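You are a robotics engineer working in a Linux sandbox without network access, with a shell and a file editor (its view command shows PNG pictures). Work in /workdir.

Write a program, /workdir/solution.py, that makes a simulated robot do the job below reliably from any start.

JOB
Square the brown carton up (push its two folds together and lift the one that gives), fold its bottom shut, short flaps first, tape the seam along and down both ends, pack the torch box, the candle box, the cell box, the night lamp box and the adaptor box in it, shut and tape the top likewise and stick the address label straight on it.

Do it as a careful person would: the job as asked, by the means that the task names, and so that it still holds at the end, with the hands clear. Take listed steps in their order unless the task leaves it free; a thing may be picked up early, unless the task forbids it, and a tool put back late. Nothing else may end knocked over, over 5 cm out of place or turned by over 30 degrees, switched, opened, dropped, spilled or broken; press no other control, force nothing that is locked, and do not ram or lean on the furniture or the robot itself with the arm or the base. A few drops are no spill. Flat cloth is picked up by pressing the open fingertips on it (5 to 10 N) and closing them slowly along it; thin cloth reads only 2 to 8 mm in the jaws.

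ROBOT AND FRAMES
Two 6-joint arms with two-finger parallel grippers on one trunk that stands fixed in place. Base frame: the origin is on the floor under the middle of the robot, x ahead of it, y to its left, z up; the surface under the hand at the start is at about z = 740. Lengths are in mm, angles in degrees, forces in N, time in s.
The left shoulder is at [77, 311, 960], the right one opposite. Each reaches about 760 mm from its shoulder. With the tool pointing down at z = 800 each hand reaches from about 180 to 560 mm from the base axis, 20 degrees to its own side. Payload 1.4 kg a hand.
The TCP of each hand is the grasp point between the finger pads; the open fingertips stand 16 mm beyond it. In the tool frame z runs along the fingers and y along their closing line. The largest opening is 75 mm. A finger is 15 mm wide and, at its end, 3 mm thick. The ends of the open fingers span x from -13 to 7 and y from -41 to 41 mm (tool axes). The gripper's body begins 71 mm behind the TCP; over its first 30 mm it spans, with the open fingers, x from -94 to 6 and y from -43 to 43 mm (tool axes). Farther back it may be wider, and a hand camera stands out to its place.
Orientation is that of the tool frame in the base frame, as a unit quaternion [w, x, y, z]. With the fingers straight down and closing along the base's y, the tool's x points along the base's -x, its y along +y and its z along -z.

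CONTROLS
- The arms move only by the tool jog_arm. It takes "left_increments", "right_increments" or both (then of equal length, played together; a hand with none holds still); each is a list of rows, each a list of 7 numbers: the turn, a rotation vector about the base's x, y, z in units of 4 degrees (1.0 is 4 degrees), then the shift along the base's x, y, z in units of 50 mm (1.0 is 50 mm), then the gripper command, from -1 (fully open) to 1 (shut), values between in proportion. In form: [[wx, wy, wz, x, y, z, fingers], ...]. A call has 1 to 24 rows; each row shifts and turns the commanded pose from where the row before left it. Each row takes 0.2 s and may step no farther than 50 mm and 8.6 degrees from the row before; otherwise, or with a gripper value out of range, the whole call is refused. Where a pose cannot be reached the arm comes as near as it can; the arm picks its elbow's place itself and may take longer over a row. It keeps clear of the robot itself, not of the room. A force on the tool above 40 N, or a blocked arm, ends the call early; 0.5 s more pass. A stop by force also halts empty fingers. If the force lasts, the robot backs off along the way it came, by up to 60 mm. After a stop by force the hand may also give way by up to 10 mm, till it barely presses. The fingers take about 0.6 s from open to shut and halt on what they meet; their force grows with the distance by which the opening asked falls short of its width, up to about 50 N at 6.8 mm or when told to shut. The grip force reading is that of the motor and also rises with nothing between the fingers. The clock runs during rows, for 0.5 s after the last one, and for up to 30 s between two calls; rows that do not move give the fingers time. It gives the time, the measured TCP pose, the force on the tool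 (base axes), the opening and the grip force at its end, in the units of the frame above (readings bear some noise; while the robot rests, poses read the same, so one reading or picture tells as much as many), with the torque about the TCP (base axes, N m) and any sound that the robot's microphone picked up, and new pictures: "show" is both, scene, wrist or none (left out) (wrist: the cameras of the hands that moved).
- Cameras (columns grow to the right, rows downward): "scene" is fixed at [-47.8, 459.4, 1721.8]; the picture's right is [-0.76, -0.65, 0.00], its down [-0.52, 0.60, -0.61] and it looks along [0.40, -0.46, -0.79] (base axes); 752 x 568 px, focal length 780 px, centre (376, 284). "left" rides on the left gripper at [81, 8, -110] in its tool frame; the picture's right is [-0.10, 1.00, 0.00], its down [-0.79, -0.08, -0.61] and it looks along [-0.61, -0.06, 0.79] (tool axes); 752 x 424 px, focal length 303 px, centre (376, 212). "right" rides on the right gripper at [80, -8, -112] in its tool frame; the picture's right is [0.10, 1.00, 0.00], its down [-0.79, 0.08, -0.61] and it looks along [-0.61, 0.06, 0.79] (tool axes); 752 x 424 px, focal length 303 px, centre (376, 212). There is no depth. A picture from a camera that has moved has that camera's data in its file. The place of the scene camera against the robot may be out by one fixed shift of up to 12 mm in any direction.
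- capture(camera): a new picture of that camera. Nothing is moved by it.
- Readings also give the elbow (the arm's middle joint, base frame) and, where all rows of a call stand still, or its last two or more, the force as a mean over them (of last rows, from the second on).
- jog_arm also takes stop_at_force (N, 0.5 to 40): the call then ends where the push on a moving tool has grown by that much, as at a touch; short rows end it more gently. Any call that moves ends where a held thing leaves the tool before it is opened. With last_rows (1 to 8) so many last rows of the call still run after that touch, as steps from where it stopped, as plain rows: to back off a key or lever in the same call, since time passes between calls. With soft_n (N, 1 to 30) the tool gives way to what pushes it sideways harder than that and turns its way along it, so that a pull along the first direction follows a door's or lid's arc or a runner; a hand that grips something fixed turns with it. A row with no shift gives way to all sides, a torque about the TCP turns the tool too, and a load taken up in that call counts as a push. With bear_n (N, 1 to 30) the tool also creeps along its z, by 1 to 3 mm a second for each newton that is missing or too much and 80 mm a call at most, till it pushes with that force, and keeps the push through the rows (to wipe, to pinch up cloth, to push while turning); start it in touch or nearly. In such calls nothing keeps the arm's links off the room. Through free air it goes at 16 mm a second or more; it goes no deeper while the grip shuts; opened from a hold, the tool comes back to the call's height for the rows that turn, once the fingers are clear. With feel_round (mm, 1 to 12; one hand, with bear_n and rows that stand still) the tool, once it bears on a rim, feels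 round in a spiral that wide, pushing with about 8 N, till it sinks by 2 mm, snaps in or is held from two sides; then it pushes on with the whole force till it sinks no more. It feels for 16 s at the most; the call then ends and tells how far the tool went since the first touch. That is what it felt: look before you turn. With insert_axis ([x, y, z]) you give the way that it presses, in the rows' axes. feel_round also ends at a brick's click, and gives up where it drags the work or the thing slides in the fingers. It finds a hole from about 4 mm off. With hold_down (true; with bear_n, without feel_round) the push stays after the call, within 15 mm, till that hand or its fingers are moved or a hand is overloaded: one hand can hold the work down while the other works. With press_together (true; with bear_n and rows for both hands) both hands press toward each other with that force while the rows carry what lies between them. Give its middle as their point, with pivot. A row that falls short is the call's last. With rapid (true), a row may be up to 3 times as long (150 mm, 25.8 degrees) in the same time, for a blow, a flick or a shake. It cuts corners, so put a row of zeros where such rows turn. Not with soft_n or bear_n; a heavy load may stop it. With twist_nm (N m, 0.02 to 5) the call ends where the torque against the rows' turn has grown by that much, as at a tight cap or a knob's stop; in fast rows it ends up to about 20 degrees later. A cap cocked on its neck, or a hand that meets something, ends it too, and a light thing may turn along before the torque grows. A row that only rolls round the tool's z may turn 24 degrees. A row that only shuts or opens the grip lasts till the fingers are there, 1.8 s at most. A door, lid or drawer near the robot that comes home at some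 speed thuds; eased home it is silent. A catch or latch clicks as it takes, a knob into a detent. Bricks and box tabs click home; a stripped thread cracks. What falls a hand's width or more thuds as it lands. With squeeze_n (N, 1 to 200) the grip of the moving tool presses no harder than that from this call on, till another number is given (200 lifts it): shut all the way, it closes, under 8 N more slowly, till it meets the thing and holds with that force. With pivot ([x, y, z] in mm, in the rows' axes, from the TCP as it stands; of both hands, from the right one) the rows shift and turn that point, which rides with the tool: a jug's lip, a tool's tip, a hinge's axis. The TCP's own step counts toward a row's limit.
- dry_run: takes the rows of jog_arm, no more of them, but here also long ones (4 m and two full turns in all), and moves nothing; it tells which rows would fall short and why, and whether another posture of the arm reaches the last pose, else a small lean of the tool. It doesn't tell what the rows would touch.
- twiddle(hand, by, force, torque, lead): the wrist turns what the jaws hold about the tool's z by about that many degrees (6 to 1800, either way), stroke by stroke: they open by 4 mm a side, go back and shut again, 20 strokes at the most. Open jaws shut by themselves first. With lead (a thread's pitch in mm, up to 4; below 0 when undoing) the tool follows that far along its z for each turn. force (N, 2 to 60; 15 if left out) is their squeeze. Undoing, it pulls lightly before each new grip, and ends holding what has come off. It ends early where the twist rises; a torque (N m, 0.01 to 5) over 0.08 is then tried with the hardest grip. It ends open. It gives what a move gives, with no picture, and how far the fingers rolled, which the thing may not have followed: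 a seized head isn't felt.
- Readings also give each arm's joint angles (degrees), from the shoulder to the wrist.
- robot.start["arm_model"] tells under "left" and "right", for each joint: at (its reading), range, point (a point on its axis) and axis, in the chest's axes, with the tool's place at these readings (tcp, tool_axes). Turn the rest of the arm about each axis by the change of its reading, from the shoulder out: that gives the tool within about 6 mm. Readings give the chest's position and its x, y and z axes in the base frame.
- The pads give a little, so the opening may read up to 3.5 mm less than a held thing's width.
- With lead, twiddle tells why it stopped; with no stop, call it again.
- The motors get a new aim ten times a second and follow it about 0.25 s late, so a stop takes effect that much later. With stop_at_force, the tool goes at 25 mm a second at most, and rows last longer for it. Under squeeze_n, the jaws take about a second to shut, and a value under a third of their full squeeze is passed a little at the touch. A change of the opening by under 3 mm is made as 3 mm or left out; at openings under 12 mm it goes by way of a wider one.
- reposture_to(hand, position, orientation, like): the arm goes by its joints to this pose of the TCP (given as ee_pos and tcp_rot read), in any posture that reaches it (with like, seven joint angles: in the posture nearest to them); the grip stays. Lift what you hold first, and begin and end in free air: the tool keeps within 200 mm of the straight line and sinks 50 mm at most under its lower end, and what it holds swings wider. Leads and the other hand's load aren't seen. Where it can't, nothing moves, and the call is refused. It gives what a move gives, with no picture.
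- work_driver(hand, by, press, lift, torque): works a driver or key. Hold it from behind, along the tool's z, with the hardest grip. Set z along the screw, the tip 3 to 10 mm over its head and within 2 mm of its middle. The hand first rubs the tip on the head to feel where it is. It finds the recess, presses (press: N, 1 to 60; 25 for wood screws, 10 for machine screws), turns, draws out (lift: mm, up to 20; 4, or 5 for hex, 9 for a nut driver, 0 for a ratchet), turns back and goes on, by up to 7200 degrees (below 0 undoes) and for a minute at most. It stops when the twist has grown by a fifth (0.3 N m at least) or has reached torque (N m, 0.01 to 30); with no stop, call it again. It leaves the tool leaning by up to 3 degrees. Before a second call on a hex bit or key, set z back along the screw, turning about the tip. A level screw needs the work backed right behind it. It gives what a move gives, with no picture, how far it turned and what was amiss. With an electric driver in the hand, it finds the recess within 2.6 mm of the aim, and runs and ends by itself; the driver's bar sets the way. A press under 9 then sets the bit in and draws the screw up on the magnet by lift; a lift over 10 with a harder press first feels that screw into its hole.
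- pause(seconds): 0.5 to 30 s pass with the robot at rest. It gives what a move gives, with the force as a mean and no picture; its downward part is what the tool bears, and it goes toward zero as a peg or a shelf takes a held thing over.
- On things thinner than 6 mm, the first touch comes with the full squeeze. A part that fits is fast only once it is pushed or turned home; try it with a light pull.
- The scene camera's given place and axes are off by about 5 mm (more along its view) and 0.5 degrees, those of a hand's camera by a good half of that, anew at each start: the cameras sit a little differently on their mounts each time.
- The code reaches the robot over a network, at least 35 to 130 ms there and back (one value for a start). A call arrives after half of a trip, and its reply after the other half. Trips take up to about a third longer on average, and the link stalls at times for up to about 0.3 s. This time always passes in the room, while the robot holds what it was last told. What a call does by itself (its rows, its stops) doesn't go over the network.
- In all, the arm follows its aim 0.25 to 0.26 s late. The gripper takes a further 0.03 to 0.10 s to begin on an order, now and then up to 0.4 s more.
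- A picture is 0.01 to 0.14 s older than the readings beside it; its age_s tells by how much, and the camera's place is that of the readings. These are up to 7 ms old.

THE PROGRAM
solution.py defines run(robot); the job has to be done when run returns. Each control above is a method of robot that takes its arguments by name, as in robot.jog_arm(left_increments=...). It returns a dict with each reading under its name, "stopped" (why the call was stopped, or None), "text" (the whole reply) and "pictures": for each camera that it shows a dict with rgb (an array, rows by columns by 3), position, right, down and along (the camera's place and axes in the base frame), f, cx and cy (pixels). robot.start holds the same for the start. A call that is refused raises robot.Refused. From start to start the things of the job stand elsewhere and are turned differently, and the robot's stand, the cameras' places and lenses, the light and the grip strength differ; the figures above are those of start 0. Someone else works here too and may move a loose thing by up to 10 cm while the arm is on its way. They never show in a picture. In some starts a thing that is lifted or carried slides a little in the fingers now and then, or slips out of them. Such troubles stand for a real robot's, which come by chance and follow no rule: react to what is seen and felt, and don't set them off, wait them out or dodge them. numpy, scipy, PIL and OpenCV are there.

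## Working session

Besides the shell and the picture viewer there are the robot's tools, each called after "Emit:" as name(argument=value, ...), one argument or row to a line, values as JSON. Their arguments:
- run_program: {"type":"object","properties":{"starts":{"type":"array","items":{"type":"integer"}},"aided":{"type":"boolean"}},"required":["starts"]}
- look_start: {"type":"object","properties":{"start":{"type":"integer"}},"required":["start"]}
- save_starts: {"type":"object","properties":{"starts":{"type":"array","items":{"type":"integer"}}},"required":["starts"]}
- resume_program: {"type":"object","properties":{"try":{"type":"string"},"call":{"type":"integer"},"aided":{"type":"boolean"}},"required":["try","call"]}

Start 0 reads:
time: 0.0
left_ee_pos: [268.0, 458.8, 953.8]
left_tcp_rot: [-0.001, -0.003, 1.0, 0.006]
left_contact_force: [0.9, -0.2, 0.4]
left_moment: [0.0, -0.03, -0.03]
left_width: 75.0
left_finger_force: 0.0
left_joint angles: [-31.9, 5.7, 0.0, 104.6, 69.4, 90.6, -31.6]
left_elbow: [99.1, 324.1, 1223.1]
right_ee_pos: [350.6, -180.9, 956.1]
right_tcp_rot: [0.001, 0.0, 1.0, 0.003]
right_contact_force: [-0.3, 0.0, -0.7]
right_moment: [-0.02, -0.02, -0.02]
right_width: 75.0
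right_finger_force: 0.0
right_joint angles: [19.4, 18.1, 0.0, 88.8, 72.7, 89.6, 19.4]
right_elbow: [155.9, -265.9, 1211.0]
chest position: [0.1, 0.1, 960.0]
chest axes: [[1.0, 0.0, 0.0], [0.0, 1.0, 0.0], [0.0, 0.0, 1.0]]
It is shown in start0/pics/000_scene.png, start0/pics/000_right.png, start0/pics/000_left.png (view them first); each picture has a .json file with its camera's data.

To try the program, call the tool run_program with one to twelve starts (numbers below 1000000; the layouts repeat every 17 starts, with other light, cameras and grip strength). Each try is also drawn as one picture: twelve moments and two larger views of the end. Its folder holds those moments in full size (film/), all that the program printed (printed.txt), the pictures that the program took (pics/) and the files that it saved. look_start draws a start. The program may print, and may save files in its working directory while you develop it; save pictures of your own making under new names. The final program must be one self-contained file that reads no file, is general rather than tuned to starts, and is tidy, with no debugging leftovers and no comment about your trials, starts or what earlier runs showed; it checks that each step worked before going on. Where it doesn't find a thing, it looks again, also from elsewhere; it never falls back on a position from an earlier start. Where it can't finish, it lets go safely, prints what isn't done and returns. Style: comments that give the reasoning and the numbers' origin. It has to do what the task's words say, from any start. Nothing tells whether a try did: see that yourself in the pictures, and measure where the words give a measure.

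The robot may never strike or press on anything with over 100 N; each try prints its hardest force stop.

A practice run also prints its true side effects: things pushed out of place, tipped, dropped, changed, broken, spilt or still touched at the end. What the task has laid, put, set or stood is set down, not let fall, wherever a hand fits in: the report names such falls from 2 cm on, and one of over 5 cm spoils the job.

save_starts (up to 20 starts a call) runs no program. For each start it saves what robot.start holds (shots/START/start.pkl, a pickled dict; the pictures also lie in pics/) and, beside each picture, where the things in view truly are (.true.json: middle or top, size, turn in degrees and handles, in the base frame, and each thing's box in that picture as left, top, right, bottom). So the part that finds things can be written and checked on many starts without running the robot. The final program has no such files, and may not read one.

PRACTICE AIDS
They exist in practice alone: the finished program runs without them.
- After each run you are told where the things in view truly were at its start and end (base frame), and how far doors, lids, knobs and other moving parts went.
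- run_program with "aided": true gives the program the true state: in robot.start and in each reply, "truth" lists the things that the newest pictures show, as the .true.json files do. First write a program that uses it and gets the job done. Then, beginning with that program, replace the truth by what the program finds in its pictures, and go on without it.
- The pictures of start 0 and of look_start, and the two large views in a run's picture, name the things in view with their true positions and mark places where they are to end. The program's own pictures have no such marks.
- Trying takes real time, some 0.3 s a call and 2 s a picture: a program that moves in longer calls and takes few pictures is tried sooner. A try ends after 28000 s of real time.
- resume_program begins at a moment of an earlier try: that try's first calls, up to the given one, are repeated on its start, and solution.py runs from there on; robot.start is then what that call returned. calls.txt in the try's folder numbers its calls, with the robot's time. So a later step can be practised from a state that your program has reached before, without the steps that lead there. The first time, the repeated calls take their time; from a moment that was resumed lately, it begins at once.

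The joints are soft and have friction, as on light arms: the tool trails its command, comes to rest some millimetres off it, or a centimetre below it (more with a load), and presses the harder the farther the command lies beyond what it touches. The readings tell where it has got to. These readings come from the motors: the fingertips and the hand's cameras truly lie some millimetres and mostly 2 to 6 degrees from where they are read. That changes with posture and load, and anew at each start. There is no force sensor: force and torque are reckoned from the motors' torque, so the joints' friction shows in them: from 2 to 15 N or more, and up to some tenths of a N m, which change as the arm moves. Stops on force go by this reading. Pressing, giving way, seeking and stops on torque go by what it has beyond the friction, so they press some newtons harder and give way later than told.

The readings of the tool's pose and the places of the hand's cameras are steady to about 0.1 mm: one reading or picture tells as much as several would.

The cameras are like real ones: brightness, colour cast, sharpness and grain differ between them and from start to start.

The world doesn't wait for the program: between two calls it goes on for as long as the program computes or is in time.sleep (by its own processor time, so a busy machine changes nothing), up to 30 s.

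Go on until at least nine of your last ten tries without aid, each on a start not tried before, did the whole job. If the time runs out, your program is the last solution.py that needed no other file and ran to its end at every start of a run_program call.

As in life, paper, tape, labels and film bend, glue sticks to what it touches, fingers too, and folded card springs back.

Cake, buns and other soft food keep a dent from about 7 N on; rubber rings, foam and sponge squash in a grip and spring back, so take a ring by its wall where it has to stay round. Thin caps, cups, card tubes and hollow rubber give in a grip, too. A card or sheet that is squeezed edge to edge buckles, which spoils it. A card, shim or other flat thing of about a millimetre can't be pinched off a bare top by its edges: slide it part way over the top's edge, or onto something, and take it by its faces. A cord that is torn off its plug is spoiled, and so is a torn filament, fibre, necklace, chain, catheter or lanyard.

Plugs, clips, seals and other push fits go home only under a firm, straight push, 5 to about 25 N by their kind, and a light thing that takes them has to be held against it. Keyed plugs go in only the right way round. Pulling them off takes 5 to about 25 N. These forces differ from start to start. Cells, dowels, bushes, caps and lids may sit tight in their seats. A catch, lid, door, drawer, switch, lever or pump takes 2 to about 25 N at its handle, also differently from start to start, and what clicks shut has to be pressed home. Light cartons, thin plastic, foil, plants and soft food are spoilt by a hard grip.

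```bash
cd /workdir; ls -laR . | head -50; cat start0/pics/*.json; nproc; free -g; python3 -V
```

```text
.:
total 16
drwxr-xr-x  4 agent agent 4096 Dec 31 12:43 .
drwxr-xr-x 22 root  root  4096 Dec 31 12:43 ..
drwxr-xr-x  2 agent agent 4096 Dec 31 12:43 pics
drwxr-xr-x  3 agent agent 4096 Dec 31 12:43 start0

./pics:
total 8
drwxr-xr-x 2 agent agent 4096 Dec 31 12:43 .
drwxr-xr-x 4 agent agent 4096 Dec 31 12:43 ..

./start0:
total 12
drwxr-xr-x 3 agent agent 4096 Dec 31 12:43 .
drwxr-xr-x 4 agent agent 4096 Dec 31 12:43 ..
drwxr-xr-x 2 agent agent 4096 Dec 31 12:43 pics

./start0/pics:
total 1584
drwxr-xr-x 2 agent agent   4096 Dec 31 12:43 .
drwxr-xr-x 3 agent agent   4096 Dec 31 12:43 ..
-rw-r--r-- 1 agent agent    195 Jan  1  1970 000_left.json
-rw-r--r-- 1 agent agent 457945 Jan  1  1970 000_left.png
-rw-r--r-- 1 agent agent    197 Jan  1  1970 000_right.json
-rw-r--r-- 1 agent agent 501923 Jan  1  1970 000_right.png
-rw-r--r-- 1 agent agent    197 Jan  1  1970 000_scene.json
-rw-r--r-- 1 agent agent 638600 Jan  1  1970 000_scene.png
{"position": [187.0, 464.7, 1063.2], "right": [0.0923, 0.9957, 0.011], "down": [0.7878, -0.0798, 0.6108], "along": [0.609, -0.0476, -0.7917], "f": 303.3, "cx": 376.0, "cy": 212.0, "age_s": 0.068}{"position": [270.1, -189.5, 1066.7], "right": [-0.0968, 0.9952, 0.0067], "down": [0.7854, 0.0722, 0.6148], "along": [0.6114, 0.0647, -0.7887], "f": 303.3, "cx": 376.0, "cy": 212.0, "age_s": 0.078}{"position": [-47.8, 459.4, 1721.8], "right": [-0.7593, -0.6507, 0.0], "down": [-0.5152, 0.6012, -0.6109], "along": [0.3975, -0.4638, -0.7917], "f": 780.3, "cx": 376.0, "cy": 284.0, "age_s": 0.078}2
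               total        used        free      shared  buff/cache   available
Mem:               3           0           3           0           0           3
Swap:              0           0           0
Python 3.13.15
```

View /workdir/start0/pics/000_scene.png

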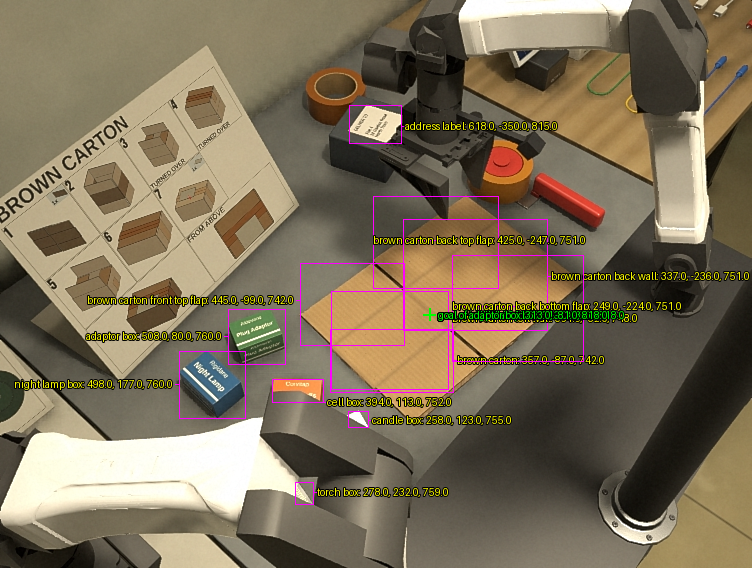

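View /workdir/start0/pics/000_right.png

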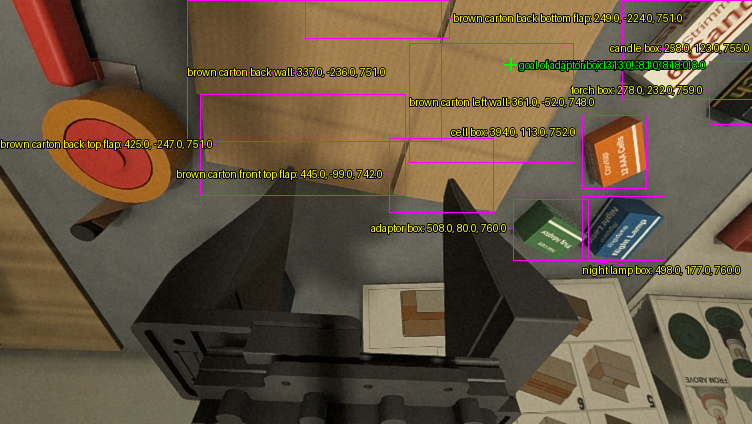

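View /workdir/start0/pics/000_left.png

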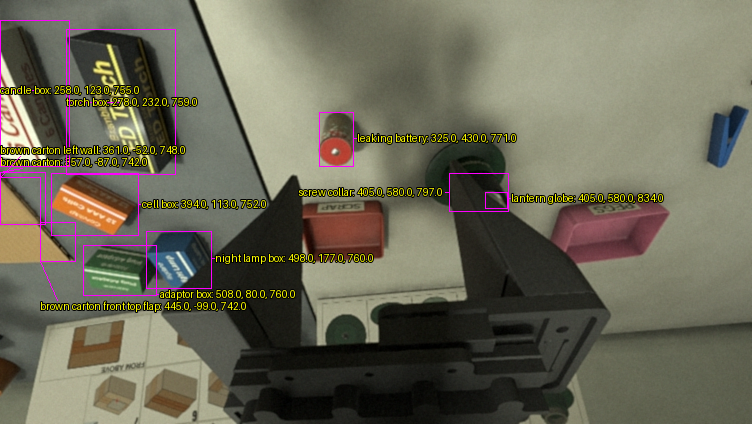

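Emit:
save_starts(
  starts=[0,1,2,3,4,5,6,7,8,9,10,11,12,13,14,15,16],
)

```text
shots/0: start.pkl, pics/000_scene.true.json, pics/000_right.true.json, pics/000_left.true.json
shots/1: start.pkl, pics/000_scene.true.json, pics/000_right.true.json, pics/000_left.true.json
shots/2: start.pkl, pics/000_scene.true.json, pics/000_right.true.json, pics/000_left.true.json
shots/3: start.pkl, pics/000_scene.true.json, pics/000_right.true.json, pics/000_left.true.json
shots/4: start.pkl, pics/000_scene.true.json, pics/000_right.true.json, pics/000_left.true.json
shots/5: start.pkl, pics/000_scene.true.json, pics/000_right.true.json, pics/000_left.true.json
shots/6: start.pkl, pics/000_scene.true.json, pics/000_right.true.json, pics/000_left.true.json
shots/7: start.pkl, pics/000_scene.true.json, pics/000_right.true.json, pics/000_left.true.json
shots/8: start.pkl, pics/000_scene.true.json, pics/000_right.true.json, pics/000_left.true.json
shots/9: start.pkl, pics/000_scene.true.json, pics/000_right.true.json, pics/000_left.true.json
shots/10: start.pkl, pics/000_scene.true.json, pics/000_right.true.json, pics/000_left.true.json
shots/11: start.pkl, pics/000_scene.true.json, pics/000_right.true.json, pics/000_left.true.json
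shots/12: start.pkl, pics/000_scene.true.json, pics/000_right.true.json, pics/000_left.true.json
shots/13: start.pkl, pics/000_scene.true.json, pics/000_right.true.json, pics/000_left.true.json
shots/14: start.pkl, pics/000_scene.true.json, pics/000_right.true.json, pics/000_left.true.json
shots/15: start.pkl, pics/000_scene.true.json, pics/000_right.true.json, pics/000_left.true.json
shots/16: start.pkl, pics/000_scene.true.json, pics/000_right.true.json, pics/000_left.true.json
```

```bash
cd /workdir; ls shots/0 shots/0/pics; python3 -c "
import json
for c in ['scene','right','left']:
    d=json.load(open(f'shots/0/pics/000_{c}.true.json'))
    print(c,type(d))
    for t in (d if isinstance(d,list) else d.items()): print(t)
"; python3 -c "
import pickle
d=pickle.load(open('shots/0/start.pkl','rb'))
for k,v in d.items():
    if k!='pictures': print(k,':',v)
"
```

```text
shots/0:
pics
start.pkl

shots/0/pics:
000_left.json
000_left.png
000_left.true.json
000_right.json
000_right.png
000_right.true.json
000_scene.json
000_scene.png
000_scene.true.json
scene <class 'dict'>
('time_s', 0.0)
('things', [{'name': 'brown carton', 'centre': [357.0, -87.0, 742.0], 'size': [220.0, 101.0, 4.0], 'yaw': -98.0, 'tilt': 0, 'foot_top_z': [740.0, 743.0], 'box': [330, 329, 453, 392]}, {'name': 'torch box', 'centre': [278.0, 232.0, 759.0], 'size': [125.0, 38.0, 38.0], 'yaw': 166.0, 'tilt': 0, 'foot_top_z': [740.0, 778.0], 'box': [295, 482, 313, 504]}, {'name': 'brown carton inside', 'top': [313.0, -81.0, 818.0], 'size': [208.0, 138.0], 'yaw': -98.0}, {'name': 'candle box', 'centre': [258.0, 123.0, 755.0], 'size': [130.0, 46.0, 30.0], 'yaw': 158.0, 'tilt': 0, 'foot_top_z': [740.0, 770.0], 'box': [348, 411, 368, 427]}, {'name': 'cell box', 'centre': [394.0, 113.0, 752.0], 'size': [68.0,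 48.0, 24.0], 'yaw': -142.0, 'tilt': 0, 'foot_top_z': [740.0, 764.0], 'box': [272, 379, 323, 402]}, {'name': 'night lamp box', 'centre': [498.0, 177.0, 760.0], 'size': [75.0, 50.0, 40.0], 'yaw': 177.0, 'tilt': 0, 'foot_top_z': [740.0, 780.0], 'box': [179, 351, 245, 418]}, {'name': 'adaptor box', 'centre': [508.0, 80.0, 760.0], 'size': [66.0, 50.0, 40.0], 'yaw': -115.0, 'tilt': 0, 'foot_top_z': [740.0, 780.0], 'box': [228, 309, 285, 364]}, {'name': 'address label', 'centre': [618.0, -350.0, 815.0], 'size': [76.0, 114.0, 0.0], 'yaw': -74.0, 'tilt': 0, 'foot_top_z': [814.0, 816.0], 'box': [349, 105, 401, 143]}, {'name': 'leaking battery', 'centre': [325.0, 430.0, 771.0], 'size': [33.0, 33.0, 61.0], 'yaw': -90.0, 'tilt': 0, 'foot_top_z': [740.0, 801.0]}, {'name': 'brown carton back wall', 'centre': [337.0, -236.0, 751.0], 'moves': 'turns', 'axis': [-0.99, 0.13, 0.0], 'pivot': [323.0, -345.0, 749.0], 'now': 178.0, 'shut_open': [90.0, 0.0], 'box': [403, 219, 547, 330]}, {'name': 'lantern globe', 'centre': [405.0, 580.0, 834.0], 'size': [51.0, 51.0, 62.0], 'yaw': -90.0, 'tilt': 0, 'foot_top_z': [803.0, 865.0]}, {'name': 'brown carton back top flap', 'centre': [425.0, -247.0, 751.0], 'handles': [[455.0, -251.0, 751.0]], 'moves': 'turns', 'axis': [0.13, 0.99, 0.0], 'pivot': [387.0, -243.0, 751.0], 'now': 0.0, 'shut_open': [90.0, 0.0], 'box': [373, 196, 498, 288]}, {'name': 'brown carton back bottom flap', 'centre': [249.0, -224.0, 751.0], 'handles': [[215.0, -256.0, 751.0]], 'moves': 'turns', 'axis': [-0.13, -0.99, 0.0], 'pivot': [287.0, -229.0, 751.0], 'now': 0.0, 'shut_open': [90.0, 0.0], 'box': [452, 255, 583, 361]}, {'name': 'screw collar', 'centre': [405.0, 580.0, 797.0], 'size': [59.0, 59.0, 28.0], 'yaw': -90.0, 'tilt': 0, 'foot_top_z': [783.0, 811.0]}, {'name': 'brown carton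 left wall', 'centre': [361.0, -52.0, 748.0], 'moves': 'turns', 'axis': [-0.99, 0.13, 0.0], 'pivot': [352.0, -127.0, 749.0], 'now': 2.0, 'shut_open': [90.0, 0.0], 'box': [331, 291, 448, 389]}, {'name': 'brown carton front top flap', 'centre': [445.0, -99.0, 742.0], 'handles': [[474.0, -103.0, 742.0]], 'moves': 'turns', 'axis': [-0.13, -0.99, 0.0], 'pivot': [407.0, -94.0, 742.0], 'now': 0.0, 'shut_open': [90.0, 0.0], 'box': [300, 263, 404, 345]}])
right <class 'dict'>
('time_s', 0.0)
('things', [{'name': 'brown carton', 'centre': [357.0, -87.0, 742.0], 'size': [220.0, 101.0, 4.0], 'yaw': -98.0, 'tilt': 0, 'foot_top_z': [740.0, 743.0]}, {'name': 'torch box', 'centre': [278.0, 232.0, 759.0], 'size': [125.0, 38.0, 38.0], 'yaw': 166.0, 'tilt': 0, 'foot_top_z': [740.0, 778.0], 'box': [709, 61, 752, 124]}, {'name': 'brown carton inside', 'top': [313.0, -81.0, 818.0], 'size': [208.0, 138.0], 'yaw': -98.0}, {'name': 'candle box', 'centre': [258.0, 123.0, 755.0], 'size': [130.0, 46.0, 30.0], 'yaw': 158.0, 'tilt': 0, 'foot_top_z': [740.0, 770.0], 'box': [622, 0, 752, 99]}, {'name': 'cell box', 'centre': [394.0, 113.0, 752.0], 'size': [68.0, 48.0, 24.0], 'yaw': -142.0, 'tilt': 0, 'foot_top_z': [740.0, 764.0], 'box': [582, 115, 646, 188]}, {'name': 'night lamp box', 'centre': [498.0, 177.0, 760.0], 'size': [75.0, 50.0, 40.0], 'yaw': 177.0, 'tilt': 0, 'foot_top_z': [740.0, 780.0], 'box': [582, 196, 665, 260]}, {'name': 'adaptor box', 'centre': [508.0, 80.0, 760.0], 'size': [66.0, 50.0, 40.0], 'yaw': -115.0, 'tilt': 0, 'foot_top_z': [740.0, 780.0], 'box': [513, 199, 588, 260]}, {'name': 'address label', 'centre': [618.0, -350.0, 815.0], 'size': [76.0, 114.0, 0.0], 'yaw': -74.0, 'tilt': 0, 'foot_top_z': [814.0, 816.0]}, {'name': 'leaking battery', 'centre': [325.0, 430.0, 771.0], 'size':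 [33.0, 33.0, 61.0], 'yaw': -90.0, 'tilt': 0, 'foot_top_z': [740.0, 801.0]}, {'name': 'brown carton back wall', 'centre': [337.0, -236.0, 751.0], 'moves': 'turns', 'axis': [-0.99, 0.13, 0.0], 'pivot': [323.0, -345.0, 749.0], 'now': 178.0, 'shut_open': [90.0, 0.0], 'box': [187, 0, 441, 141]}, {'name': 'lantern globe', 'centre': [405.0, 580.0, 834.0], 'size': [51.0, 51.0, 62.0], 'yaw': -90.0, 'tilt': 0, 'foot_top_z': [803.0, 865.0]}, {'name': 'brown carton back top flap', 'centre': [425.0, -247.0, 751.0], 'handles': [[455.0, -251.0, 751.0]], 'moves': 'turns', 'axis': [0.13, 0.99, 0.0], 'pivot': [387.0, -243.0, 751.0], 'now': 0.0, 'shut_open': [90.0, 0.0], 'box': [200, 94, 405, 195]}, {'name': 'brown carton back bottom flap', 'centre': [249.0, -224.0, 751.0], 'handles': [[215.0, -256.0, 751.0]], 'moves': 'turns', 'axis': [-0.13, -0.99, 0.0], 'pivot': [287.0, -229.0, 751.0], 'now': 0.0, 'shut_open': [90.0, 0.0], 'box': [305, 0, 449, 38]}, {'name': 'screw collar', 'centre': [405.0, 580.0, 797.0], 'size': [59.0, 59.0, 28.0], 'yaw': -90.0, 'tilt': 0, 'foot_top_z': [783.0, 811.0]}, {'name': 'brown carton left wall', 'centre': [361.0, -52.0, 748.0], 'moves': 'turns', 'axis': [-0.99, 0.13, 0.0], 'pivot': [352.0, -127.0, 749.0], 'now': 2.0, 'shut_open': [90.0, 0.0], 'box': [409, 43, 573, 162]}, {'name': 'brown carton front top flap', 'centre': [445.0, -99.0, 742.0], 'handles': [[474.0, -103.0, 742.0]], 'moves': 'turns', 'axis': [-0.13, -0.99, 0.0], 'pivot': [407.0, -94.0, 742.0], 'now': 0.0, 'shut_open': [90.0, 0.0], 'box': [389, 138, 493, 212]}])
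left <class 'dict'>
('time_s', 0.0)
('things', [{'name': 'brown carton', 'centre': [357.0, -87.0, 742.0], 'size': [220.0, 101.0, 4.0], 'yaw': -98.0, 'tilt': 0, 'foot_top_z': [740.0, 743.0], 'box': [0, 172, 45, 224]}, {'name': 'torch box', 'centre': [278.0, 232.0, 759.0], 'size': [125.0, 38.0, 38.0], 'yaw': 166.0, 'tilt': 0, 'foot_top_z': [740.0, 778.0], 'box': [66, 29, 175, 174]}, {'name': 'brown carton inside', 'top': [313.0, -81.0, 818.0], 'size': [208.0, 138.0], 'yaw': -98.0}, {'name': 'candle box', 'centre': [258.0, 123.0, 755.0], 'size': [130.0, 46.0, 30.0], 'yaw': 158.0, 'tilt': 0, 'foot_top_z': [740.0, 770.0], 'box': [0, 20, 69, 166]}, {'name': 'cell box', 'centre': [394.0, 113.0, 752.0], 'size': [68.0, 48.0, 24.0], 'yaw': -142.0, 'tilt': 0, 'foot_top_z': [740.0, 764.0], 'box': [51, 173, 138, 235]}, {'name': 'night lamp box', 'centre': [498.0, 177.0, 760.0], 'size': [75.0, 50.0, 40.0], 'yaw': 177.0, 'tilt': 0, 'foot_top_z': [740.0, 780.0], 'box': [146, 231, 211, 288]}, {'name': 'adaptor box', 'centre': [508.0, 80.0, 760.0], 'size': [66.0, 50.0, 40.0], 'yaw': -115.0, 'tilt': 0, 'foot_top_z': [740.0, 780.0], 'box': [83, 245, 156, 295]}, {'name': 'address label', 'centre': [618.0, -350.0, 815.0], 'size': [76.0, 114.0, 0.0], 'yaw': -74.0, 'tilt': 0, 'foot_top_z': [814.0, 816.0]}, {'name': 'leaking battery', 'centre': [325.0, 430.0, 771.0], 'size': [33.0, 33.0, 61.0], 'yaw': -90.0, 'tilt': 0, 'foot_top_z': [740.0, 801.0], 'box': [319, 112, 353, 166]}, {'name': 'brown carton back wall', 'centre': [337.0, -236.0, 751.0], 'moves': 'turns', 'axis': [-0.99, 0.13, 0.0], 'pivot': [323.0, -345.0, 749.0], 'now': 178.0, 'shut_open': [90.0, 0.0]}, {'name': 'lantern globe', 'centre': [405.0, 580.0, 834.0], 'size': [51.0, 51.0, 62.0], 'yaw': -90.0, 'tilt': 0, 'foot_top_z': [803.0,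 865.0], 'box': [485, 192, 507, 208]}, {'name': 'brown carton back top flap', 'centre': [425.0, -247.0, 751.0], 'handles': [[455.0, -251.0, 751.0]], 'moves': 'turns', 'axis': [0.13, 0.99, 0.0], 'pivot': [387.0, -243.0, 751.0], 'now': 0.0, 'shut_open': [90.0, 0.0]}, {'name': 'brown carton back bottom flap', 'centre': [249.0, -224.0, 751.0], 'handles': [[215.0, -256.0, 751.0]], 'moves': 'turns', 'axis': [-0.13, -0.99, 0.0], 'pivot': [287.0, -229.0, 751.0], 'now': 0.0, 'shut_open': [90.0, 0.0]}, {'name': 'screw collar', 'centre': [405.0, 580.0, 797.0], 'size': [59.0, 59.0, 28.0], 'yaw': -90.0, 'tilt': 0, 'foot_top_z': [783.0, 811.0], 'box': [449, 173, 508, 211]}, {'name': 'brown carton left wall', 'centre': [361.0, -52.0, 748.0], 'moves': 'turns', 'axis': [-0.99, 0.13, 0.0], 'pivot': [352.0, -127.0, 749.0], 'now': 2.0, 'shut_open': [90.0, 0.0], 'box': [0, 177, 40, 224]}, {'name': 'brown carton front top flap', 'centre': [445.0, -99.0, 742.0], 'handles': [[474.0, -103.0, 742.0]], 'moves': 'turns', 'axis': [-0.13, -0.99, 0.0], 'pivot': [407.0, -94.0, 742.0], 'now': 0.0, 'shut_open': [90.0, 0.0], 'box': [40, 222, 75, 261]}])
stopped : None
text : time: 0.0
left_ee_pos: [268.0, 458.8, 953.8]
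left_tcp_rot: [-0.001, -0.003, 1.0, 0.006]
left_contact_force: [0.9, -0.2, 0.4]
left_moment: [0.0, -0.03, -0.03]
left_width: 75.0
left_finger_force: 0.0
left_joint angles: [-31.9, 5.7, 0.0, 104.6, 69.4, 90.6, -31.6]
left_elbow: [99.1, 324.1, 1223.1]
right_ee_pos: [350.6, -180.9, 956.1]
right_tcp_rot: [0.001, 0.0, 1.0, 0.003]
right_contact_force: [-0.3, 0.0, -0.7]
right_moment: [-0.02, -0.02, -0.02]
right_width: 75.0
right_finger_force: 0.0
right_joint angles: [19.4, 18.1, 0.0, 88.8, 72.7, 89.6, 19.4]
right_elbow: [155.9, -265.9, 1211.0]
chest position: [0.1, 0.1, 960.0]
chest axes: [[1.0, 0.0, 0.0], [0.0, 1.0, 0.0], [0.0, 0.0, 1.0]]
time : 0.0
left_ee_pos : [268.0, 458.8, 953.8]
left_tcp_rot : [-0.001, -0.003, 1.0, 0.006]
left_contact_force : [0.9, -0.2, 0.4]
left_moment : [0.0, -0.03, -0.03]
left_width : 75.0
left_finger_force : 0.0
left_joint angles : [-31.9, 5.7, 0.0, 104.6, 69.4, 90.6, -31.6]
left_elbow : [99.1, 324.1, 1223.1]
right_ee_pos : [350.6, -180.9, 956.1]
right_tcp_rot : [0.001, 0.0, 1.0, 0.003]
right_contact_force : [-0.3, 0.0, -0.7]
right_moment : [-0.02, -0.02, -0.02]
right_width : 75.0
right_finger_force : 0.0
right_joint angles : [19.4, 18.1, 0.0, 88.8, 72.7, 89.6, 19.4]
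right_elbow : [155.9, -265.9, 1211.0]
chest position : [0.1, 0.1, 960.0]
chest axes : [[1.0, 0.0, 0.0], [0.0, 1.0, 0.0], [0.0, 0.0, 1.0]]
arm_model : {'left': {'at': [-31.92, 5.69, 0.01, 104.58, 69.44, 90.61, -31.61], 'range': [[-148.0, 173.0], [-88.0, 118.0], [0.0, 0.0], [2.0, 175.0], [-88.0, 88.0], [2.0, 178.0], [-118.0, 118.0]], 'point': [[60.0, 300.0, -40.9], [77.0, 310.6, 0.0], [77.0, 310.6, 0.0], [99.2, 324.4, 262.7], [311.9, 456.9, 234.1], [345.7, 478.0, 160.3], [312.2, 457.5, 124.8]], 'axis': [[0.0, 0.0, -1.0], [-0.5288, 0.8488, 0.0], [0.0, 0.0, 0.0], [-0.5288, 0.8488, 0.0], [-0.5288, 0.8488, 0.0], [0.8488, 0.5288, 0.005], [0.0014, -0.0117, 0.9999]], 'slides': [False, False, False, False, False, False, False], 'tcp': [268.0, 458.8, -6.1], 'tool_axes': [[-1.0, -0.0056, 0.0013], [-0.0056, 0.9999, 0.0117], [-0.0014, 0.0117, -0.9999]]}, 'right': {'at': [19.4, 18.15, 0.0, 88.85, 72.73, 89.63, 19.42], 'range': [[-148.0, 173.0], [-88.0, 118.0], [0.0, 0.0], [2.0, 175.0], [-88.0, 88.0], [2.0, 178.0], [-118.0, 118.0]], 'point': [[60.0, -300.0, -40.9], [78.9, -293.3, 0.0], [78.9, -293.3, 0.0], [156.4, -266.0, 250.9], [393.9, -182.4, 236.6], [431.5, -169.1, 162.8], [394.4, -182.0, 127.3]], 'axis': [[0.0, 0.0, 1.0], [-0.3322, 0.9432, 0.0], [0.0, 0.0, 0.0], [-0.3322, 0.9432, 0.0], [-0.3322, 0.9432, 0.0], [-0.9432, -0.3322, -0.0048], [0.0024, 0.0076, -1.0]], 'slides': [False, False, False, False, False, False, False], 'tcp': [350.7, -181.0, -3.8], 'tool_axes': [[-1.0, 0.0003, -0.0024], [0.0003, 1.0, 0.0076], [0.0024, 0.0076, -1.0]]}}
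```

```bash
cd /workdir; python3 -c "
import json,pickle
for s in range(17):
    d=json.load(open(f'shots/{s}/pics/000_scene.true.json'))
    st=pickle.load(open(f'shots/{s}/start.pkl','rb'))
    print('---',s, st['left_ee_pos'],st['right_ee_pos'],st['pictures']['scene']['position'],st['pictures']['scene']['f'],st['chest position'])
    for t in d['things']:
        if 'size' in t and t['name'] not in('leaking battery','lantern globe','screw collar'): print('   ',t['name'],t.get('centre',t.get('top')),t['size'],t['yaw'])
"
python3 -c "
from PIL import Image
for k in range(3):
    W=Image.new('RGB',(752*3,568*2))
    for i in range(6):
        s=k*6+i
        if s<17: W.paste(Image.open(f'/workdir/shots/{s}/pics/000_scene.png'),((i%3)*752,(i//3)*568))
    W.save(f'/tmp/m{k}.png')
"
```

```text
--- 0 [268.0, 458.8, 953.8] [350.6, -180.9, 956.1] [ -47.8  459.4 1721.8] 780.3 [0.1, 0.1, 960.0]
    brown carton [357.0, -87.0, 742.0] [220.0, 101.0, 4.0] -98.0
    torch box [278.0, 232.0, 759.0] [125.0, 38.0, 38.0] 166.0
    brown carton inside [313.0, -81.0, 818.0] [208.0, 138.0] -98.0
    candle box [258.0, 123.0, 755.0] [130.0, 46.0, 30.0] 158.0
    cell box [394.0, 113.0, 752.0] [68.0, 48.0, 24.0] -142.0
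    night lamp box [498.0, 177.0, 760.0] [75.0, 50.0, 40.0] 177.0
    adaptor box [508.0, 80.0, 760.0] [66.0, 50.0, 40.0] -115.0
    address label [618.0, -350.0, 815.0] [76.0, 114.0, 0.0] -74.0
--- 1 [345.5, 255.8, 955.6] [268.5, -53.8, 956.1] [ 258.6  660.8 1530.3] 650.9 [0.2, 0.1, 960.0]
    brown carton [285.0, -4.0, 742.0] [220.0, 101.0, 4.0] -91.0
    torch box [236.0, 354.0, 759.0] [125.0, 38.0, 38.0] -23.0
    brown carton inside [241.0, -4.0, 818.0] [208.0, 138.0] -91.0
    candle box [294.0, 196.0, 755.0] [130.0, 46.0, 30.0] -8.0
    cell box [460.0, 220.0, 752.0] [68.0, 48.0, 24.0] -161.0
    night lamp box [463.0, 332.0, 760.0] [75.0, 50.0, 40.0] -158.0
    adaptor box [513.0, 43.0, 760.0] [66.0, 50.0, 40.0] 20.0
    address label [503.0, -177.0, 815.0] [76.0, 114.0, 0.0] -105.0
--- 2 [342.6, 196.8, 955.9] [318.1, -101.6, 956.4] [-122.7 -997.7 2057.9] 780.3 [0.1, -0.1, 959.9]
    brown carton [425.0, -13.0, 742.0] [220.0, 101.0, 4.0] -89.0
    torch box [395.0, 249.0, 759.0] [125.0, 38.0, 38.0] -177.0
    brown carton inside [380.0, -14.0, 818.0] [208.0, 138.0] -89.0
    candle box [575.0, 169.0, 755.0] [130.0, 46.0, 30.0] -67.0
    cell box [408.0, 336.0, 752.0] [68.0, 48.0, 24.0] 20.0
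    night lamp box [394.0, 169.0, 760.0] [75.0, 50.0, 40.0] -74.0
    adaptor box [639.0, -28.0, 760.0] [66.0, 50.0, 40.0] -106.0
    address label [654.0, -234.0, 815.0] [76.0, 114.0, 0.0] -108.0
--- 3 [236.6, 490.2, 997.1] [323.1, -83.4, 955.9] [ 176.8 -628.5 1525. ] 663.5 [-0.1, -0.2, 960.1]
    brown carton [467.0, -10.0, 742.0] [220.0, 101.0, 4.0] -82.0
    torch box [336.0, 298.0, 759.0] [125.0, 38.0, 38.0] 4.0
    brown carton inside [423.0, -16.0, 818.0] [208.0, 138.0] -82.0
    candle box [330.0, 175.0, 755.0] [130.0, 46.0, 30.0] -66.0
    cell box [512.0, 279.0, 752.0] [68.0, 48.0, 24.0] -51.0
    night lamp box [647.0, 275.0, 760.0] [75.0, 50.0, 40.0] 104.0
    adaptor box [643.0, 174.0, 760.0] [66.0, 50.0, 40.0] 120.0
    address label [659.0, -273.0, 815.0] [76.0, 114.0, 0.0] -104.0
    lantern hood [455.0, 630.0, 874.0] [59.0, 59.0, 32.0] -90.0
--- 4 [364.8, 269.4, 956.4] [273.6, -23.7, 956.8] [ 231.3 -625.1 1387.4] 696.8 [0.1, -0.1, 959.9]
    brown carton [379.0, 41.0, 742.0] [220.0, 101.0, 4.0] -103.0
    torch box [344.0, 352.0, 759.0] [125.0, 38.0, 38.0] -49.0
    brown carton inside [335.0, 51.0, 818.0] [208.0, 138.0] -103.0
    candle box [366.0, 217.0, 755.0] [130.0, 46.0, 30.0] -7.0
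    cell box [452.0, 317.0, 752.0] [68.0, 48.0, 24.0] 84.0
    night lamp box [585.0, 126.0, 760.0] [75.0, 50.0, 40.0] -53.0
    adaptor box [523.0, 226.0, 760.0] [66.0, 50.0, 40.0] -73.0
    address label [538.0, -218.0, 815.0] [76.0, 114.0, 0.0] -102.0
--- 5 [299.3, 256.2, 998.8] [267.9, -56.1, 955.8] [   5.1  908.1 1801.9] 780.3 [-0.1, 0.1, 960.0]
    brown carton [410.0, 35.0, 742.0] [220.0, 101.0, 4.0] -90.0
    torch box [402.0, 399.0, 759.0] [125.0, 38.0, 38.0] -8.0
    brown carton inside [365.0, 35.0, 818.0] [208.0, 138.0] -90.0
    candle box [284.0, 288.0, 755.0] [130.0, 46.0, 30.0] 93.0
    cell box [648.0, 256.0, 752.0] [68.0, 48.0, 24.0] -21.0
    night lamp box [490.0, 240.0, 760.0] [75.0, 50.0, 40.0] -4.0
    adaptor box [606.0, 55.0, 760.0] [66.0, 50.0, 40.0] -100.0
    address label [630.0, -210.0, 815.0] [76.0, 114.0, 0.0] -90.0
--- 6 [265.8, 459.7, 954.9] [258.1, -464.6, 1017.8] [  25.8   45.2 1773. ] 780.3 [-0.0, 0.0, 960.0]
    brown carton [321.0, -77.0, 742.0] [220.0, 101.0, 4.0] -100.0
    torch box [348.0, 267.0, 759.0] [125.0, 38.0, 38.0] 23.0
    brown carton inside [277.0, -70.0, 818.0] [208.0, 138.0] -100.0
    candle box [276.0, 131.0, 755.0] [130.0, 46.0, 30.0] 118.0
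    cell box [535.0, 255.0, 752.0] [68.0, 48.0, 24.0] 121.0
    night lamp box [479.0, 121.0, 760.0] [75.0, 50.0, 40.0] 17.0
    adaptor box [550.0, -137.0, 760.0] [66.0, 50.0, 40.0] 76.0
    address label [560.0, -283.0, 815.0] [76.0, 114.0, 0.0] -107.0
    lantern hood [405.0, 580.0, 874.0] [59.0, 59.0, 32.0] -90.0
    reflector [405.0, 580.0, 820.0] [41.0, 41.0, 13.0] -90.0
    lamp unit [405.0, 580.0, 821.0] [51.0, 51.0, 59.0] -90.0
    lantern base [405.0, 580.0, 766.0] [102.0, 102.0, 52.0] -90.0
    scrap tray [475.0, 415.0, 755.0] [110.0, 90.0, 30.0] -93.0
--- 7 [285.1, 431.7, 1005.4] [350.7, -180.1, 956.0] [ 109.4 -873.8 1850.8] 780.3 [0.1, -0.0, 959.9]
    brown carton [459.0, -157.0, 742.0] [220.0, 101.0, 4.0] -89.0
    torch box [555.0, 4.0, 759.0] [125.0, 38.0, 38.0] -3.0
    brown carton inside [414.0, -158.0, 818.0] [208.0, 138.0] -89.0
    candle box [373.0, 42.0, 755.0] [130.0, 46.0, 30.0] 155.0
    cell box [548.0, 123.0, 752.0] [68.0, 48.0, 24.0] 152.0
    night lamp box [455.0, 157.0, 760.0] [75.0, 50.0, 40.0] -102.0
    adaptor box [703.0, 127.0, 760.0] [66.0, 50.0, 40.0] -91.0
    address label [688.0, -383.0, 815.0] [76.0, 114.0, 0.0] -102.0
    lantern hood [505.0, 480.0, 874.0] [59.0, 59.0, 32.0] -90.0
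--- 8 [217.0, 509.9, 994.8] [294.8, -407.2, 952.4] [ -50.3 -351.5 1624.2] 716.9 [0.0, 0.3, 960.1]
    brown carton [432.0, 21.0, 742.0] [220.0, 101.0, 4.0] -119.0
    torch box [354.0, 309.0, 759.0] [125.0, 38.0, 38.0] 134.0
    brown carton inside [393.0, 43.0, 818.0] [208.0, 138.0] -119.0
    candle box [325.0, 206.0, 755.0] [130.0, 46.0, 30.0] -2.0
    cell box [480.0, 302.0, 752.0] [68.0, 48.0, 24.0] -168.0
    night lamp box [574.0, 205.0, 760.0] [75.0, 50.0, 40.0] -175.0
    adaptor box [624.0, 298.0, 760.0] [66.0, 50.0, 40.0] -56.0
    address label [601.0, -161.0, 815.0] [76.0, 114.0, 0.0] -85.0
    red tape gun [420.0, -335.0, 769.0] [307.0, 125.0, 58.0] -11.0
    lantern hood [455.0, 680.0, 874.0] [59.0, 59.0, 32.0] -90.0
    reflector [455.0, 680.0, 820.0] [41.0, 41.0, 13.0] -90.0
    lamp unit [455.0, 680.0, 821.0] [51.0, 51.0, 59.0] -90.0
--- 9 [272.5, 446.1, 974.0] [346.3, -188.2, 956.1] [ 228.8 -699.7 1541.3] 723.0 [0.0, -0.0, 960.1]
    brown carton [360.0, -115.0, 742.0] [220.0, 101.0, 4.0] -90.0
    torch box [267.0, 222.0, 759.0] [125.0, 38.0, 38.0] -105.0
    brown carton inside [315.0, -115.0, 818.0] [208.0, 138.0] -90.0
    candle box [271.0, 74.0, 755.0] [130.0, 46.0, 30.0] 72.0
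    cell box [409.0, 175.0, 752.0] [68.0, 48.0, 24.0] -121.0
    night lamp box [531.0, 195.0, 760.0] [75.0, 50.0, 40.0] 128.0
    adaptor box [480.0, 59.0, 760.0] [66.0, 50.0, 40.0] -140.0
    address label [580.0, -360.0, 815.0] [76.0, 114.0, 0.0] -90.0
    lantern hood [405.0, 530.0, 874.0] [59.0, 59.0, 32.0] -90.0
    reflector [405.0, 530.0, 820.0] [41.0, 41.0, 13.0] -90.0
    lamp unit [405.0, 530.0, 821.0] [51.0, 51.0, 59.0] -90.0
--- 10 [269.6, 456.8, 993.7] [256.8, -471.1, 1014.4] [ 189.5  765.  1915.9] 780.3 [-0.1, -0.1, 959.9]
    brown carton [377.0, -76.0, 742.0] [220.0, 101.0, 4.0] -84.0
    torch box [500.0, 255.0, 759.0] [125.0, 38.0, 38.0] 158.0
    brown carton inside [333.0, -81.0, 818.0] [208.0, 138.0] -84.0
    candle box [376.0, 134.0, 755.0] [130.0, 46.0, 30.0] 164.0
    cell box [605.0, 89.0, 752.0] [68.0, 48.0, 24.0] -116.0
    night lamp box [671.0, 216.0, 760.0] [75.0, 50.0, 40.0] -164.0
    adaptor box [597.0, -139.0, 760.0] [66.0, 50.0, 40.0] -12.0
    address label [677.0, -293.0, 815.0] [76.0, 114.0, 0.0] -78.0
    lantern base [505.0, 580.0, 766.0] [102.0, 102.0, 52.0] -90.0
    scrap tray [575.0, 415.0, 755.0] [110.0, 90.0, 30.0] -93.0
--- 11 [238.3, 484.3, 1007.4] [311.1, -120.6, 956.1] [ 234.5  617.9 1665.8] 780.3 [0.0, 0.1, 960.1]
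    brown carton [460.0, -15.0, 742.0] [220.0, 101.0, 4.0] -90.0
    torch box [384.0, 353.0, 759.0] [125.0, 38.0, 38.0] 42.0
    brown carton inside [415.0, -15.0, 818.0] [208.0, 138.0] -90.0
    candle box [386.0, 142.0, 755.0] [130.0, 46.0, 30.0] -165.0
    cell box [592.0, 301.0, 752.0] [68.0, 48.0, 24.0] -104.0
    night lamp box [641.0, 46.0, 760.0] [75.0, 50.0, 40.0] -143.0
    adaptor box [696.0, 241.0, 760.0] [66.0, 50.0, 40.0] -77.0
    address label [680.0, -260.0, 815.0] [76.0, 114.0, 0.0] -90.0
--- 12 [270.3, 578.0, 957.0] [324.0, -83.0, 956.1] [ 215.3  239.  1834. ] 707.3 [0.0, -0.0, 960.0]
    brown carton [410.0, 35.0, 742.0] [220.0, 101.0, 4.0] -90.0
    torch box [343.0, 399.0, 759.0] [125.0, 38.0, 38.0] 116.0
    brown carton inside [365.0, 35.0, 818.0] [208.0, 138.0] -90.0
    candle box [605.0, 250.0, 755.0] [130.0, 46.0, 30.0] -42.0
    cell box [471.0, 354.0, 752.0] [68.0, 48.0, 24.0] -162.0
    night lamp box [302.0, 205.0, 760.0] [75.0, 50.0, 40.0] -101.0
    adaptor box [663.0, 0.0, 760.0] [66.0, 50.0, 40.0] -79.0
    address label [630.0, -210.0, 815.0] [76.0, 114.0, 0.0] -90.0
    lantern hood [455.0, 680.0, 874.0] [59.0, 59.0, 32.0] -90.0
    reflector [455.0, 680.0, 820.0] [41.0, 41.0, 13.0] -90.0
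    lamp unit [455.0, 680.0, 821.0] [51.0, 51.0, 59.0] -90.0
--- 13 [299.3, 147.1, 1022.0] [306.4, -130.0, 956.0] [ 220.1  968.5 1539.4] 780.3 [-0.1, 0.0, 959.9]
    brown carton [467.0, -44.0, 742.0] [220.0, 101.0, 4.0] -91.0
    torch box [662.0, 233.0, 759.0] [125.0, 38.0, 38.0] 159.0
    brown carton inside [423.0, -44.0, 818.0] [208.0, 138.0] -91.0
    candle box [392.0, 127.0, 755.0] [130.0, 46.0, 30.0] 15.0
    cell box [527.0, 170.0, 752.0] [68.0, 48.0, 24.0] 144.0
    night lamp box [673.0, -106.0, 760.0] [75.0, 50.0, 40.0] -136.0
    adaptor box [666.0, 48.0, 760.0] [66.0, 50.0, 40.0] -83.0
    address label [648.0, -293.0, 815.0] [76.0, 114.0, 0.0] -83.0
--- 14 [358.3, 474.6, 955.5] [315.9, -235.5, 955.8] [ 231.6  568.5 1713.2] 601.5 [-0.1, -0.0, 960.3]
    brown carton [402.0, -146.0, 742.0] [220.0, 101.0, 4.0] -76.0
    torch box [368.0, 253.0, 759.0] [125.0, 38.0, 38.0] -65.0
    brown carton inside [359.0, -157.0, 818.0] [208.0, 138.0] -76.0
    candle box [340.0, 99.0, 755.0] [130.0, 46.0, 30.0] -108.0
    cell box [467.0, 59.0, 752.0] [68.0, 48.0, 24.0] 74.0
    night lamp box [583.0, 125.0, 760.0] [75.0, 50.0, 40.0] -64.0
    adaptor box [621.0, -159.0, 760.0] [66.0, 50.0, 40.0] 144.0
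    address label [704.0, -354.0, 815.0] [76.0, 114.0, 0.0] -98.0
    lantern hood [505.0, 530.0, 874.0] [59.0, 59.0, 32.0] -90.0
    reflector [505.0, 530.0, 820.0] [41.0, 41.0, 13.0] -90.0
    lamp unit [505.0, 530.0, 821.0] [51.0, 51.0, 59.0] -90.0
--- 15 [285.1, 428.3, 953.8] [321.3, -226.7, 984.6] [ 228.2  543.9 1686.2] 629.5 [0.2, -0.1, 959.9]
    brown carton [377.0, -132.0, 742.0] [220.0, 101.0, 4.0] -66.0
    torch box [413.0, 134.0, 759.0] [125.0, 38.0, 38.0] -179.0
    brown carton inside [336.0, -150.0, 818.0] [208.0, 138.0] -66.0
    candle box [378.0, 43.0, 755.0] [130.0, 46.0, 30.0] -175.0
    cell box [525.0, 52.0, 752.0] [68.0, 48.0, 24.0] -87.0
    night lamp box [578.0, 183.0, 760.0] [75.0, 50.0, 40.0] -48.0
    adaptor box [612.0, -37.0, 760.0] [66.0, 50.0, 40.0] -125.0
    address label [650.0, -359.0, 815.0] [76.0, 114.0, 0.0] -83.0
    lantern hood [455.0, 530.0, 874.0] [59.0, 59.0, 32.0] -90.0
--- 16 [268.8, 451.9, 989.2] [316.2, -533.9, 956.8] [ 278.8  719.5 1515.7] 780.3 [0.2, -0.0, 960.0]
    brown carton [510.0, -115.0, 742.0] [220.0, 101.0, 4.0] -90.0
    torch box [398.0, 259.0, 759.0] [125.0, 38.0, 38.0] 34.0
    brown carton inside [465.0, -115.0, 818.0] [208.0, 138.0] -90.0
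    candle box [586.0, 135.0, 755.0] [130.0, 46.0, 30.0] -74.0
    cell box [710.0, 148.0, 752.0] [68.0, 48.0, 24.0] -31.0
    night lamp box [556.0, 259.0, 760.0] [75.0, 50.0, 40.0] 3.0
    adaptor box [691.0, -37.0, 760.0] [66.0, 50.0, 40.0] -101.0
    address label [730.0, -360.0, 815.0] [76.0, 114.0, 0.0] -90.0
    red tape gun [539.0, -501.0, 769.0] [307.0, 125.0, 58.0] 2.0
    lantern hood [555.0, 530.0, 874.0] [59.0, 59.0, 32.0] -90.0
    reflector [555.0, 530.0, 820.0] [41.0, 41.0, 13.0] -90.0
    lamp unit [555.0, 530.0, 821.0] [51.0, 51.0, 59.0] -90.0
```

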